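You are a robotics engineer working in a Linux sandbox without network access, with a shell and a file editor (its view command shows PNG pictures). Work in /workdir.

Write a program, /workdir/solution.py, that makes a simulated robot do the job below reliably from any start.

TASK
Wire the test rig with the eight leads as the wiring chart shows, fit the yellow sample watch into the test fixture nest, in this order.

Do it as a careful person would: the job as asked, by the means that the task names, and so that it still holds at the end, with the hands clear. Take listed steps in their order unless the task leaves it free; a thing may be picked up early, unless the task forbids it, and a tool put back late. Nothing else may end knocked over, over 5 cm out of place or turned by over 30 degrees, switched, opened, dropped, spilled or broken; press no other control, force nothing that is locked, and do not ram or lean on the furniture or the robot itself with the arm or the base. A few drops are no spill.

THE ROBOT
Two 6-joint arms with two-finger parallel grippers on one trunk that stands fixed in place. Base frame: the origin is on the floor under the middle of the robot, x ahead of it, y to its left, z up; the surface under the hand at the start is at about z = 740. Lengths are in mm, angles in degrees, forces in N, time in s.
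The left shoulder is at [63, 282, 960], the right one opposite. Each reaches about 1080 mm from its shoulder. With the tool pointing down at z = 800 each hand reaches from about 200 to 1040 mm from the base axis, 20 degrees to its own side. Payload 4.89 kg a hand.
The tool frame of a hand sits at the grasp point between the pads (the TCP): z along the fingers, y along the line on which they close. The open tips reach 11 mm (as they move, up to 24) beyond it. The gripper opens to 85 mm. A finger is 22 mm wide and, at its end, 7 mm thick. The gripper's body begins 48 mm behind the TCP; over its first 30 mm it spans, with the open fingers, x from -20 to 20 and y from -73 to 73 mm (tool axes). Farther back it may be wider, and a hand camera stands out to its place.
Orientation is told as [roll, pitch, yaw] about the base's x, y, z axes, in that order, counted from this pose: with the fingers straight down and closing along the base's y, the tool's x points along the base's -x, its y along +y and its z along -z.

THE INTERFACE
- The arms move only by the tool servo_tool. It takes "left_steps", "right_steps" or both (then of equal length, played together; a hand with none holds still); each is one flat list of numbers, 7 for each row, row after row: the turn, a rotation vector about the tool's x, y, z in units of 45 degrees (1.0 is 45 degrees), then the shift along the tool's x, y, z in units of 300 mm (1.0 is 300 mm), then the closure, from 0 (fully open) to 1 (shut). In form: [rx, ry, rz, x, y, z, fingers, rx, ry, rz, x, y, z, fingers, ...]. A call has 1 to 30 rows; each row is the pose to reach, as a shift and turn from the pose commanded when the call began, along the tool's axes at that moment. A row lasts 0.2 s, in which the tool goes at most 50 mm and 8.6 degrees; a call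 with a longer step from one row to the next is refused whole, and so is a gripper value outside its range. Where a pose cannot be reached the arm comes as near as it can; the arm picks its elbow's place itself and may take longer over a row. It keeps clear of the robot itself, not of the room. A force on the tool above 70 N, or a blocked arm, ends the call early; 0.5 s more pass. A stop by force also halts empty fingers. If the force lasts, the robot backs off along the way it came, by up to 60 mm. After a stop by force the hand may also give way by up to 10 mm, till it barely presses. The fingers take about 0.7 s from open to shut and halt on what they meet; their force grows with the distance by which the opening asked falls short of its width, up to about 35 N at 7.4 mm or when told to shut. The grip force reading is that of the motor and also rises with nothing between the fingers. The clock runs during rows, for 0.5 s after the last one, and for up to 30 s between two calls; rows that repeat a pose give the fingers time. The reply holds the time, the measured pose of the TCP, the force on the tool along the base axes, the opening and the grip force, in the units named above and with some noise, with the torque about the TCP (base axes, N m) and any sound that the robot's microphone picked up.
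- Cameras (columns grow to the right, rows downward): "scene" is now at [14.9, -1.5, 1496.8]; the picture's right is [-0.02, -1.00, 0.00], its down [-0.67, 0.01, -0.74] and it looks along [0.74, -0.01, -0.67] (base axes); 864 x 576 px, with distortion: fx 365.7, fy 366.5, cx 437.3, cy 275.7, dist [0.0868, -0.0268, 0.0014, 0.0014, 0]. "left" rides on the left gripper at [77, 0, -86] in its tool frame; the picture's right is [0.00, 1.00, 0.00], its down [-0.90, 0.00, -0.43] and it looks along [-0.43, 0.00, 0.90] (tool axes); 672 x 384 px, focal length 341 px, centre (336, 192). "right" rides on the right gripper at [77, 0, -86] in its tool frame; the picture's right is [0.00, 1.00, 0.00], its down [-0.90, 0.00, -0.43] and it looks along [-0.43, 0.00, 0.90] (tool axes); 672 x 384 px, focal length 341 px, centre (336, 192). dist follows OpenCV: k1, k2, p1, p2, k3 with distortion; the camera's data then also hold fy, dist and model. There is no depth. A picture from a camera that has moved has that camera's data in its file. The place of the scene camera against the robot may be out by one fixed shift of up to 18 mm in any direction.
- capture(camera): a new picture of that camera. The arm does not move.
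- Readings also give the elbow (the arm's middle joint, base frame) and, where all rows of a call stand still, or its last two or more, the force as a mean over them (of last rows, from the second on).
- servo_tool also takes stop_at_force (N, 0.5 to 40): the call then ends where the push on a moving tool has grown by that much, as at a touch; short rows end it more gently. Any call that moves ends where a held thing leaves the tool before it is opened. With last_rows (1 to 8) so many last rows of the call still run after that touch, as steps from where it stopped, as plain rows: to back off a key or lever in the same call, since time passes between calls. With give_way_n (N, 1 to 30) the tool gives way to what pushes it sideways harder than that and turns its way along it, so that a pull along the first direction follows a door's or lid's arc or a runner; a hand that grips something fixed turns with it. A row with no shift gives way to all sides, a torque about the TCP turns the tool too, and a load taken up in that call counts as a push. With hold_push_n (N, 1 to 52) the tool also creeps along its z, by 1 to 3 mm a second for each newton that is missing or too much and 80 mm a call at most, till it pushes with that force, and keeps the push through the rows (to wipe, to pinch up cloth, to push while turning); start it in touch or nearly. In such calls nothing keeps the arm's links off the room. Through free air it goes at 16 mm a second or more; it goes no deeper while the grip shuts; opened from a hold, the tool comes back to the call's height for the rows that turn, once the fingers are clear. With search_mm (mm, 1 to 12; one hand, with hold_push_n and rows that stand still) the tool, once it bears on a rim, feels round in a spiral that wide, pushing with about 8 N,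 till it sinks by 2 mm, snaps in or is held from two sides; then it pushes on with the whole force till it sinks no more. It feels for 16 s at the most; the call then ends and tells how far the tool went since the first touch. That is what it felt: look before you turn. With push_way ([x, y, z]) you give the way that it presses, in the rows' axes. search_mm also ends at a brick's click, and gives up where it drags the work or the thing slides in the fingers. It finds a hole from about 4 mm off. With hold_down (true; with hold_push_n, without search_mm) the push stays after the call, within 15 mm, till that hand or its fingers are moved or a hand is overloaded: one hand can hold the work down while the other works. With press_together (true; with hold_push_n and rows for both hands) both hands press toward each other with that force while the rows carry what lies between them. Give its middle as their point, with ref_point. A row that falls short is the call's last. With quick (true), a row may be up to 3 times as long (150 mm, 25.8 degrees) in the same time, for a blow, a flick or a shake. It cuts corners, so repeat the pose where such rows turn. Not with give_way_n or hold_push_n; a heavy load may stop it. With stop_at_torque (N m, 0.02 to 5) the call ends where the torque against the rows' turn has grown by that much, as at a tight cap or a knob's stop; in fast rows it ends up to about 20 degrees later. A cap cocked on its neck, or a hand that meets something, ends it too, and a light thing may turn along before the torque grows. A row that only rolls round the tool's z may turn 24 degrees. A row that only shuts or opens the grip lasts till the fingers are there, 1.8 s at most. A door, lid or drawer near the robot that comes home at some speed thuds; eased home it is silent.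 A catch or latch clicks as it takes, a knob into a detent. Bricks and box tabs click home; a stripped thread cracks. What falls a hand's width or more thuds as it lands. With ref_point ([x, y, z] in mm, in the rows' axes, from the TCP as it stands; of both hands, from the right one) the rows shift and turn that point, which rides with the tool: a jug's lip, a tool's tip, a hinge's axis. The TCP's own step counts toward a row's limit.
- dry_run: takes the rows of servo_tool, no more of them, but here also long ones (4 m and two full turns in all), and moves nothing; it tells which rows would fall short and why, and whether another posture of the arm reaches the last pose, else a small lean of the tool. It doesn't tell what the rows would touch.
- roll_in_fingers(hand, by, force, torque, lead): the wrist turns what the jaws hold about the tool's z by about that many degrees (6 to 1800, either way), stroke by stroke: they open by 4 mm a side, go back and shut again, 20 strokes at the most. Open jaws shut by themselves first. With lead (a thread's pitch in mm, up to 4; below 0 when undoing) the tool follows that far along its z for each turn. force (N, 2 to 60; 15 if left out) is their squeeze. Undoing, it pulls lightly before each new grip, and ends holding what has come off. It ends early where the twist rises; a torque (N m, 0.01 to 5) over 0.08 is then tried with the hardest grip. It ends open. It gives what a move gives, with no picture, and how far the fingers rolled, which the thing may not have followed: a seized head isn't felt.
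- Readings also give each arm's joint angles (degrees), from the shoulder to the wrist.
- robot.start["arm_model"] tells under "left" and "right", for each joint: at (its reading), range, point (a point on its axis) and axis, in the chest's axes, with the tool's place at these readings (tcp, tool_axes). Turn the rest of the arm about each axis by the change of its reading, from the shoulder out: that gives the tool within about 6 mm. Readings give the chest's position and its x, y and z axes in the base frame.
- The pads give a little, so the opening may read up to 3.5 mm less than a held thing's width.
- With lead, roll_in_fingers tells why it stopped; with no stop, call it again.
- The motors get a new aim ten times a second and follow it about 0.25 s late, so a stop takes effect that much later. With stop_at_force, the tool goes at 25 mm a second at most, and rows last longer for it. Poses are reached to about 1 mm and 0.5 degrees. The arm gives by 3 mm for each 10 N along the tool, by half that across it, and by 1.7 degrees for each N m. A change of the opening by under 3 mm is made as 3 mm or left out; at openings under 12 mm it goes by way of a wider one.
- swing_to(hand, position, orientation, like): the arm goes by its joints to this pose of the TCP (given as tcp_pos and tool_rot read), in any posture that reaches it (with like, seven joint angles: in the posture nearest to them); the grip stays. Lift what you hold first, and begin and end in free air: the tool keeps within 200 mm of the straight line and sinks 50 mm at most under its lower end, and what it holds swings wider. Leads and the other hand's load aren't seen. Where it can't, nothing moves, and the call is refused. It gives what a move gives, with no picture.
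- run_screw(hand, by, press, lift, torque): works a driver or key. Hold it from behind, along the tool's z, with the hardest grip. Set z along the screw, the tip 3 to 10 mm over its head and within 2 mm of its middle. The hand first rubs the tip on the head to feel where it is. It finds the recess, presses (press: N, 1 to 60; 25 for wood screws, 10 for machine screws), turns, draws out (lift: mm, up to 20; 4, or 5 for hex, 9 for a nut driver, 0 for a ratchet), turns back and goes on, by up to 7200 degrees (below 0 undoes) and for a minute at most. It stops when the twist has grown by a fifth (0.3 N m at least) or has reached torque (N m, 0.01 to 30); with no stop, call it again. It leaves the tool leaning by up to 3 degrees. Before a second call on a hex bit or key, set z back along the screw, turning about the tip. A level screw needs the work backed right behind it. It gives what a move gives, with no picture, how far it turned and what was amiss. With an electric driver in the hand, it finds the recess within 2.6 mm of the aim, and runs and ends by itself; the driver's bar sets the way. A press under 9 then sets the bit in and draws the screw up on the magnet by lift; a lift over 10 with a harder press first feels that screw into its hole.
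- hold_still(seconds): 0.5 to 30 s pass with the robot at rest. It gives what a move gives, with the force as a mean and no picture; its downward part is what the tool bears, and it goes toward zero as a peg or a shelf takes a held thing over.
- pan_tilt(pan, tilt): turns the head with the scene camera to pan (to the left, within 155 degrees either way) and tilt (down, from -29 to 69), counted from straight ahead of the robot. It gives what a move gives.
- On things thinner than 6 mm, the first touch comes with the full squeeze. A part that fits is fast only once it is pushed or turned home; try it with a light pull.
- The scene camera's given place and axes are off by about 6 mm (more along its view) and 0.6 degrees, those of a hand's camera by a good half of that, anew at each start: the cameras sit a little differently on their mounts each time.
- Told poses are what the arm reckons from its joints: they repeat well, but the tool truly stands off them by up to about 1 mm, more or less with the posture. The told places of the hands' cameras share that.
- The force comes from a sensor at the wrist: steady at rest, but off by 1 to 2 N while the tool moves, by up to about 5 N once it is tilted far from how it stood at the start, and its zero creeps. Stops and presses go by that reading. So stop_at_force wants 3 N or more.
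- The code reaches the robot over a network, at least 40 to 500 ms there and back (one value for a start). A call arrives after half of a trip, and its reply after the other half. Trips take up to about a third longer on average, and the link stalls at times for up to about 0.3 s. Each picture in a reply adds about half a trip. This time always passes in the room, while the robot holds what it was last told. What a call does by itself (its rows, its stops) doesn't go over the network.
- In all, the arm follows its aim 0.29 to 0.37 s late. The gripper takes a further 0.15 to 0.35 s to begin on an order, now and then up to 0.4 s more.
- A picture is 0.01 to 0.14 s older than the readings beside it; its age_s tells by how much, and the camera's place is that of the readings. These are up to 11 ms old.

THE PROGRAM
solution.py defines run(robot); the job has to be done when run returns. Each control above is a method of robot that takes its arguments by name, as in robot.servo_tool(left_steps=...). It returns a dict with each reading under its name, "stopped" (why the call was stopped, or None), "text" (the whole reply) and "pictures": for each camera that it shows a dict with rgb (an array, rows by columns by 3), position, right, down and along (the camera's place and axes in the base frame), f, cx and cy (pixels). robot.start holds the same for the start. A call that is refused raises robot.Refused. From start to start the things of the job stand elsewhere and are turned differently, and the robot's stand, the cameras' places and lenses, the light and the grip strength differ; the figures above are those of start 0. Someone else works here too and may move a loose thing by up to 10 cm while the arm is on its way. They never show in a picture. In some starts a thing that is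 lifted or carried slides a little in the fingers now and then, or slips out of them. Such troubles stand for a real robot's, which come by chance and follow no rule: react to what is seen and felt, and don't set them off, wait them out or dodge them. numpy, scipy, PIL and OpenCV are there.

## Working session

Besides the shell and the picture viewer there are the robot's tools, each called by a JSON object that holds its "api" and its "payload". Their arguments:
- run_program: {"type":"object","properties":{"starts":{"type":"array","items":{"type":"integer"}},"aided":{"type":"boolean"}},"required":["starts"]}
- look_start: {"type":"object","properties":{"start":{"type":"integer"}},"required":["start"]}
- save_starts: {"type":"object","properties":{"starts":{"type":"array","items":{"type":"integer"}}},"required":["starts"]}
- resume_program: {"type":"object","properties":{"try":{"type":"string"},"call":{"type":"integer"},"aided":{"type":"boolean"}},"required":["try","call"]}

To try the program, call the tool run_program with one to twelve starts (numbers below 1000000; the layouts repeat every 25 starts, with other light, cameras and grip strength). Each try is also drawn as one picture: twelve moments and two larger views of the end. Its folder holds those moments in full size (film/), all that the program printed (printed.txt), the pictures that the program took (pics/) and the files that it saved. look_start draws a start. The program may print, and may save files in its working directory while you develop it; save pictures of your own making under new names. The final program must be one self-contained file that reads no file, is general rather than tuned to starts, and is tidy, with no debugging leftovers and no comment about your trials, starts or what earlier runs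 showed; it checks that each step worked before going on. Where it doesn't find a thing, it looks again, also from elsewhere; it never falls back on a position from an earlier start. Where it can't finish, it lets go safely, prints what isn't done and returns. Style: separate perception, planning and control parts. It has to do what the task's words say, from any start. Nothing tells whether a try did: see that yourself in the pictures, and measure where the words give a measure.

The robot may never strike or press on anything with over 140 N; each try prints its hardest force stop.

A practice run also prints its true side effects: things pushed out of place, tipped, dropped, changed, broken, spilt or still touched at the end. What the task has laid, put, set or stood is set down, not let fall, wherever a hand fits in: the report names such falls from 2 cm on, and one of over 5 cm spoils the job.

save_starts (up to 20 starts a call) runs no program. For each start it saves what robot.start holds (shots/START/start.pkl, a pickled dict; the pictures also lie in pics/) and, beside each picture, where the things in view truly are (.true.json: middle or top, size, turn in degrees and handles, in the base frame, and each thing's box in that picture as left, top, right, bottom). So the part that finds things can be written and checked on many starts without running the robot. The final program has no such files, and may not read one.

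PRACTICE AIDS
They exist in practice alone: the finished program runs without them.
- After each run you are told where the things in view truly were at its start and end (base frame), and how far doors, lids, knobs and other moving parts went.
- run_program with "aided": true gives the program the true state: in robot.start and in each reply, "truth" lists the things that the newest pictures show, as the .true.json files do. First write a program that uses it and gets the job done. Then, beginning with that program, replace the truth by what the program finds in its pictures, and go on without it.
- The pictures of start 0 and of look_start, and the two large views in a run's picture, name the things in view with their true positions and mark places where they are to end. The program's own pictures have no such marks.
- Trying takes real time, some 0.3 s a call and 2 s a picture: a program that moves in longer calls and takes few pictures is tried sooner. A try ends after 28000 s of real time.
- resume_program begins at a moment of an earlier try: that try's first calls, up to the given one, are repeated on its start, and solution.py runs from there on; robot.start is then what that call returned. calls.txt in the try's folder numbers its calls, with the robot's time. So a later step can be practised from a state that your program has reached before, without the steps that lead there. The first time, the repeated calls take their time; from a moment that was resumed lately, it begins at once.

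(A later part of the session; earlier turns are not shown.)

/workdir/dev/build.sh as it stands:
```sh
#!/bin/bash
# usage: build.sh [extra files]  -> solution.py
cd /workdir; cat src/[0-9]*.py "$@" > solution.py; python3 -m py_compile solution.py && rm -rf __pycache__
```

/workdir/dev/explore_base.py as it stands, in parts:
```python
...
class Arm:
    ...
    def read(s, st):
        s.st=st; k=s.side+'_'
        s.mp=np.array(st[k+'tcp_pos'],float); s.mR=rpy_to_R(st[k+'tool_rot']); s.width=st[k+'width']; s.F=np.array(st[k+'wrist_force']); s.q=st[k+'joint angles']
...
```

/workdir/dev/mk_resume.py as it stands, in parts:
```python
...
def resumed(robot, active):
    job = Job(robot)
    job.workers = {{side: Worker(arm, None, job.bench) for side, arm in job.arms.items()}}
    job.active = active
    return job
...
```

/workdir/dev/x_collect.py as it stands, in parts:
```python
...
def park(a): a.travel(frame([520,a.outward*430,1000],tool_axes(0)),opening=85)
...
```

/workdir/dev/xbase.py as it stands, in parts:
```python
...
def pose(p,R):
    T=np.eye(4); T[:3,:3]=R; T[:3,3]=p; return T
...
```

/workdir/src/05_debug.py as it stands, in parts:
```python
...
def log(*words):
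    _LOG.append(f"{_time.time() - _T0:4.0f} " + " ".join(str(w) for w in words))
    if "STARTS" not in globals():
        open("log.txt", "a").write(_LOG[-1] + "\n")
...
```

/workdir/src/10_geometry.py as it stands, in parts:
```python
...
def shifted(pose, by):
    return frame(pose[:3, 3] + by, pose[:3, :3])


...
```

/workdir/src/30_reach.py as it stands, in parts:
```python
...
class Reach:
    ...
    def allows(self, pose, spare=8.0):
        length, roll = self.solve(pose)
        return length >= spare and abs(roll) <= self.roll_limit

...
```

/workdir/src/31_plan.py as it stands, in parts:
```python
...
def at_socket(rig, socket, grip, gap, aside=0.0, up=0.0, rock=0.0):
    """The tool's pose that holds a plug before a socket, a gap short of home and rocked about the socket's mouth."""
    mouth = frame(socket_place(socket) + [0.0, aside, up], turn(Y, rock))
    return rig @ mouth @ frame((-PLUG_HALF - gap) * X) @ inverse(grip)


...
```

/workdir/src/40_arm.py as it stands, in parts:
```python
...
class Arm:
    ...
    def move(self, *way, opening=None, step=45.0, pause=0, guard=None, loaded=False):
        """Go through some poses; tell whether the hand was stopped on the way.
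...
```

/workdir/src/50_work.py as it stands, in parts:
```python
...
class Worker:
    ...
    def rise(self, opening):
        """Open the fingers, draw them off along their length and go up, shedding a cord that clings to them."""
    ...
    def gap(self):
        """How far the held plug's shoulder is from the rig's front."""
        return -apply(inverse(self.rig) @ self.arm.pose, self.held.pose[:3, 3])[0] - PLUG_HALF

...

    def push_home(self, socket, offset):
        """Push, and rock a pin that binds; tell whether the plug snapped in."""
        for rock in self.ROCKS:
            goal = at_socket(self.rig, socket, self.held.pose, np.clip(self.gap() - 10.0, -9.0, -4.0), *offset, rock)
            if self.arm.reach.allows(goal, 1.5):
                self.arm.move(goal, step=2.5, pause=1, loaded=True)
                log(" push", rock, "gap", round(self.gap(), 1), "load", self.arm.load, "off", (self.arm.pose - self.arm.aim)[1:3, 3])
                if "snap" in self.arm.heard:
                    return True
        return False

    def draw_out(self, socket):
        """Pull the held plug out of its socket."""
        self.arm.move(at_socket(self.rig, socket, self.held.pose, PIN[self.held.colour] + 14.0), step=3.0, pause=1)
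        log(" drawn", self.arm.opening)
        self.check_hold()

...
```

{"api": "run_program", "payload": {"starts": [24,49,74,37]}}

```text
start 24: the program ran to its end; ended at 1559 s after 660 calls; force stops 0; side effects: none; picture: runs/026_start24/film.png
truly, at the start (base frame, mm): red lead middle [856.0, 253.0, 750.0]; red plug middle [768.0, 281.0, 747.0], turned -93.0 degrees; red plug middle [766.0, 237.0, 747.0], turned -93.0 degrees; black lead middle [851.0, 38.0, 743.0]; black plug middle [753.0, 30.0, 747.0], turned -57.0 degrees; black plug middle [777.0, -7.0, 747.0], turned -57.0 degrees; yellow lead middle [771.0, 226.0, 743.0]; yellow plug middle [674.0, 276.0, 747.0], turned -106.0 degrees; yellow plug middle [662.0, 233.0, 747.0], turned -106.0 degrees; orange lead middle [772.0, 78.0, 743.0]; orange plug middle [680.0, 74.0, 747.0], turned -102.0 degrees; orange plug middle [671.0, 32.0, 747.0], turned -102.0 degrees; blue lead middle [843.0, -273.0, 743.0]; blue plug middle [757.0, -230.0, 747.0], turned -108.0 degrees; blue plug middle [744.0, -272.0, 747.0], turned -108.0 degrees; white lead middle [851.0, -76.0, 744.0]
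truly, at the end (base frame, mm): red lead middle [795.0, 296.0, 751.0]; red plug middle [886.0, 221.0, 770.0], turned 89.0 degrees; red plug middle [885.0, 372.0, 770.0], turned 91.0 degrees; black lead middle [809.0, 204.0, 754.0]; black plug middle [884.0, 69.0, 770.0], turned 89.0 degrees; black plug middle [886.0, 330.0, 770.0], turned 91.0 degrees; yellow lead middle [807.0, 158.0, 754.0]; yellow plug middle [884.0, 28.0, 770.0], turned 88.0 degrees; yellow plug middle [886.0, 288.0, 770.0], turned 90.0 degrees; orange lead middle [789.0, 115.0, 755.0]; orange plug middle [886.0, 111.0, 770.0], turned 90.0 degrees; orange plug middle [884.0, 179.0, 770.0], turned 90.0 degrees; blue lead middle [798.0, -107.0, 754.0]; blue plug middle [888.0, -209.0, 770.0], turned 90.0 degrees; blue plug middle [887.0, -15.0, 770.0], turned 90.0 degrees; white lead middle [801.0, -156.0, 750.0]
All eight leads are wired and the watch is in its nest.

start 49: the program ran to its end; ended at 1548 s after 673 calls; force stops 0; side effects: none; picture: runs/026_start49/film.png
truly, at the start (base frame, mm): red lead middle [856.0, 253.0, 750.0]; red plug middle [768.0, 281.0, 747.0], turned -93.0 degrees; red plug middle [766.0, 237.0, 747.0], turned -93.0 degrees; black lead middle [851.0, 38.0, 743.0]; black plug middle [753.0, 30.0, 747.0], turned -57.0 degrees; black plug middle [777.0, -7.0, 747.0], turned -57.0 degrees; yellow lead middle [771.0, 226.0, 743.0]; yellow plug middle [674.0, 276.0, 747.0], turned -106.0 degrees; yellow plug middle [662.0, 233.0, 747.0], turned -106.0 degrees; orange lead middle [772.0, 78.0, 743.0]; orange plug middle [680.0, 74.0, 747.0], turned -102.0 degrees; orange plug middle [671.0, 32.0, 747.0], turned -102.0 degrees;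 blue lead middle [843.0, -273.0, 743.0]; blue plug middle [757.0, -230.0, 747.0], turned -108.0 degrees; blue plug middle [744.0, -272.0, 747.0], turned -108.0 degrees; white lead middle [851.0, -76.0, 744.0]
truly, at the end (base frame, mm): red lead middle [795.0, 297.0, 751.0]; red plug middle [886.0, 221.0, 770.0], turned 89.0 degrees; red plug middle [886.0, 372.0, 770.0], turned 91.0 degrees; black lead middle [810.0, 203.0, 754.0]; black plug middle [886.0, 69.0, 770.0], turned 90.0 degrees; black plug middle [886.0, 330.0, 770.0], turned 91.0 degrees; yellow lead middle [807.0, 158.0, 754.0]; yellow plug middle [885.0, 27.0, 770.0], turned 89.0 degrees; yellow plug middle [886.0, 288.0, 770.0], turned 90.0 degrees; orange lead middle [788.0, 116.0, 755.0]; orange plug middle [886.0, 111.0, 770.0], turned 90.0 degrees; orange plug middle [885.0, 179.0, 771.0], turned 90.0 degrees; blue lead middle [844.0, -92.0, 769.0]; blue plug middle [888.0, -15.0, 770.0], turned 90.0 degrees; blue plug middle [888.0, -209.0, 770.0], turned 90.0 degrees; white lead middle [801.0, -157.0, 750.0]
All eight leads are wired and the watch is in its nest.

start 74: the program ran to its end; ended at 1588 s after 668 calls; force stops 0; side effects: none; picture: runs/026_start74/film.png
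truly, at the start (base frame, mm): red lead middle [856.0, 253.0, 750.0]; red plug middle [768.0, 281.0, 747.0], turned -93.0 degrees; red plug middle [766.0, 237.0, 747.0], turned -93.0 degrees; black lead middle [851.0, 38.0, 743.0]; black plug middle [753.0, 30.0, 747.0], turned -57.0 degrees; black plug middle [777.0, -7.0, 747.0], turned -57.0 degrees; yellow lead middle [771.0, 226.0, 743.0]; yellow plug middle [674.0, 276.0, 747.0], turned -106.0 degrees; yellow plug middle [662.0, 233.0, 747.0], turned -106.0 degrees; orange lead middle [772.0, 78.0, 743.0]; orange plug middle [680.0, 74.0, 747.0], turned -102.0 degrees; orange plug middle [671.0, 32.0, 747.0], turned -102.0 degrees; blue lead middle [843.0, -273.0, 743.0]; blue plug middle [757.0, -230.0, 747.0], turned -108.0 degrees; blue plug middle [744.0, -272.0, 747.0], turned -108.0 degrees; white lead middle [851.0, -76.0, 744.0]
truly, at the end (base frame, mm): red lead middle [795.0, 296.0, 751.0]; red plug middle [886.0, 221.0, 770.0], turned 89.0 degrees; red plug middle [886.0, 372.0, 770.0], turned 91.0 degrees; black lead middle [809.0, 203.0, 754.0]; black plug middle [885.0, 69.0, 770.0], turned 89.0 degrees; black plug middle [886.0, 330.0, 770.0], turned 91.0 degrees; yellow lead middle [808.0, 157.0, 754.0]; yellow plug middle [886.0, 27.0, 770.0], turned 90.0 degrees; yellow plug middle [885.0, 288.0, 770.0], turned 90.0 degrees; orange lead middle [790.0, 114.0, 755.0]; orange plug middle [886.0, 111.0, 770.0], turned 89.0 degrees; orange plug middle [886.0, 179.0, 770.0], turned 90.0 degrees; blue lead middle [798.0, -107.0, 754.0]; blue plug middle [887.0, -209.0, 770.0], turned 89.0 degrees; blue plug middle [888.0, -15.0, 770.0], turned 90.0 degrees; white lead middle [801.0, -155.0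, 750.0]
All eight leads are wired and the watch is in its nest.

start 37: the program ran to its end; ended at 1639 s after 666 calls; force stops 0; side effects: none; picture: runs/026_start37/film.png
truly, at the start (base frame, mm): red lead middle [858.0, 248.0, 776.0]; red plug middle [765.0, 274.0, 747.0], turned -88.0 degrees; red plug middle [770.0, 239.0, 747.0], turned -89.0 degrees; black lead middle [783.0, 88.0, 743.0]; black plug middle [674.0, 96.0, 747.0], turned -83.0 degrees; black plug middle [680.0, 53.0, 747.0], turned -83.0 degrees; yellow lead middle [784.0, 317.0, 743.0]; yellow plug middle [689.0, 371.0, 747.0], turned -108.0 degrees; yellow plug middle [675.0, 329.0, 747.0], turned -108.0 degrees; orange lead middle [842.0, 177.0, 743.0]; orange plug middle [740.0, 169.0, 747.0], turned -71.0 degrees; orange plug middle [755.0, 127.0, 747.0], turned -71.0 degrees; blue lead middle [853.0, -199.0, 743.0]; blue plug middle [761.0, -169.0, 747.0], turned -65.0 degrees; blue plug middle [780.0, -209.0, 747.0], turned -65.0 degrees; white lead middle [770.0, -52.0, 743.0]
truly, at the end (base frame, mm): red lead middle [789.0, 350.0, 752.0]; red plug middle [886.0, 271.0, 770.0], turned 90.0 degrees; red plug middle [886.0, 422.0, 770.0], turned 90.0 degrees; black lead middle [806.0, 250.0, 759.0]; black plug middle [885.0, 119.0, 770.0], turned 90.0 degrees; black plug middle [885.0, 380.0, 770.0], turned 91.0 degrees; yellow lead middle [808.0, 207.0, 754.0]; yellow plug middle [886.0, 77.0, 770.0], turned 89.0 degrees; yellow plug middle [886.0, 338.0, 770.0], turned 91.0 degrees; orange lead middle [788.0, 197.0, 753.0]; orange plug middle [886.0, 161.0, 770.0], turned 90.0 degrees; orange plug middle [886.0, 229.0, 770.0], turned 89.0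 degrees; blue lead middle [800.0, -47.0, 753.0]; blue plug middle [888.0, -159.0, 770.0], turned 90.0 degrees; blue plug middle [888.0, 35.0, 770.0], turned 91.0 degrees; white lead middle [790.0, -102.0, 754.0]
All eight leads are wired and the watch is in its nest.
```

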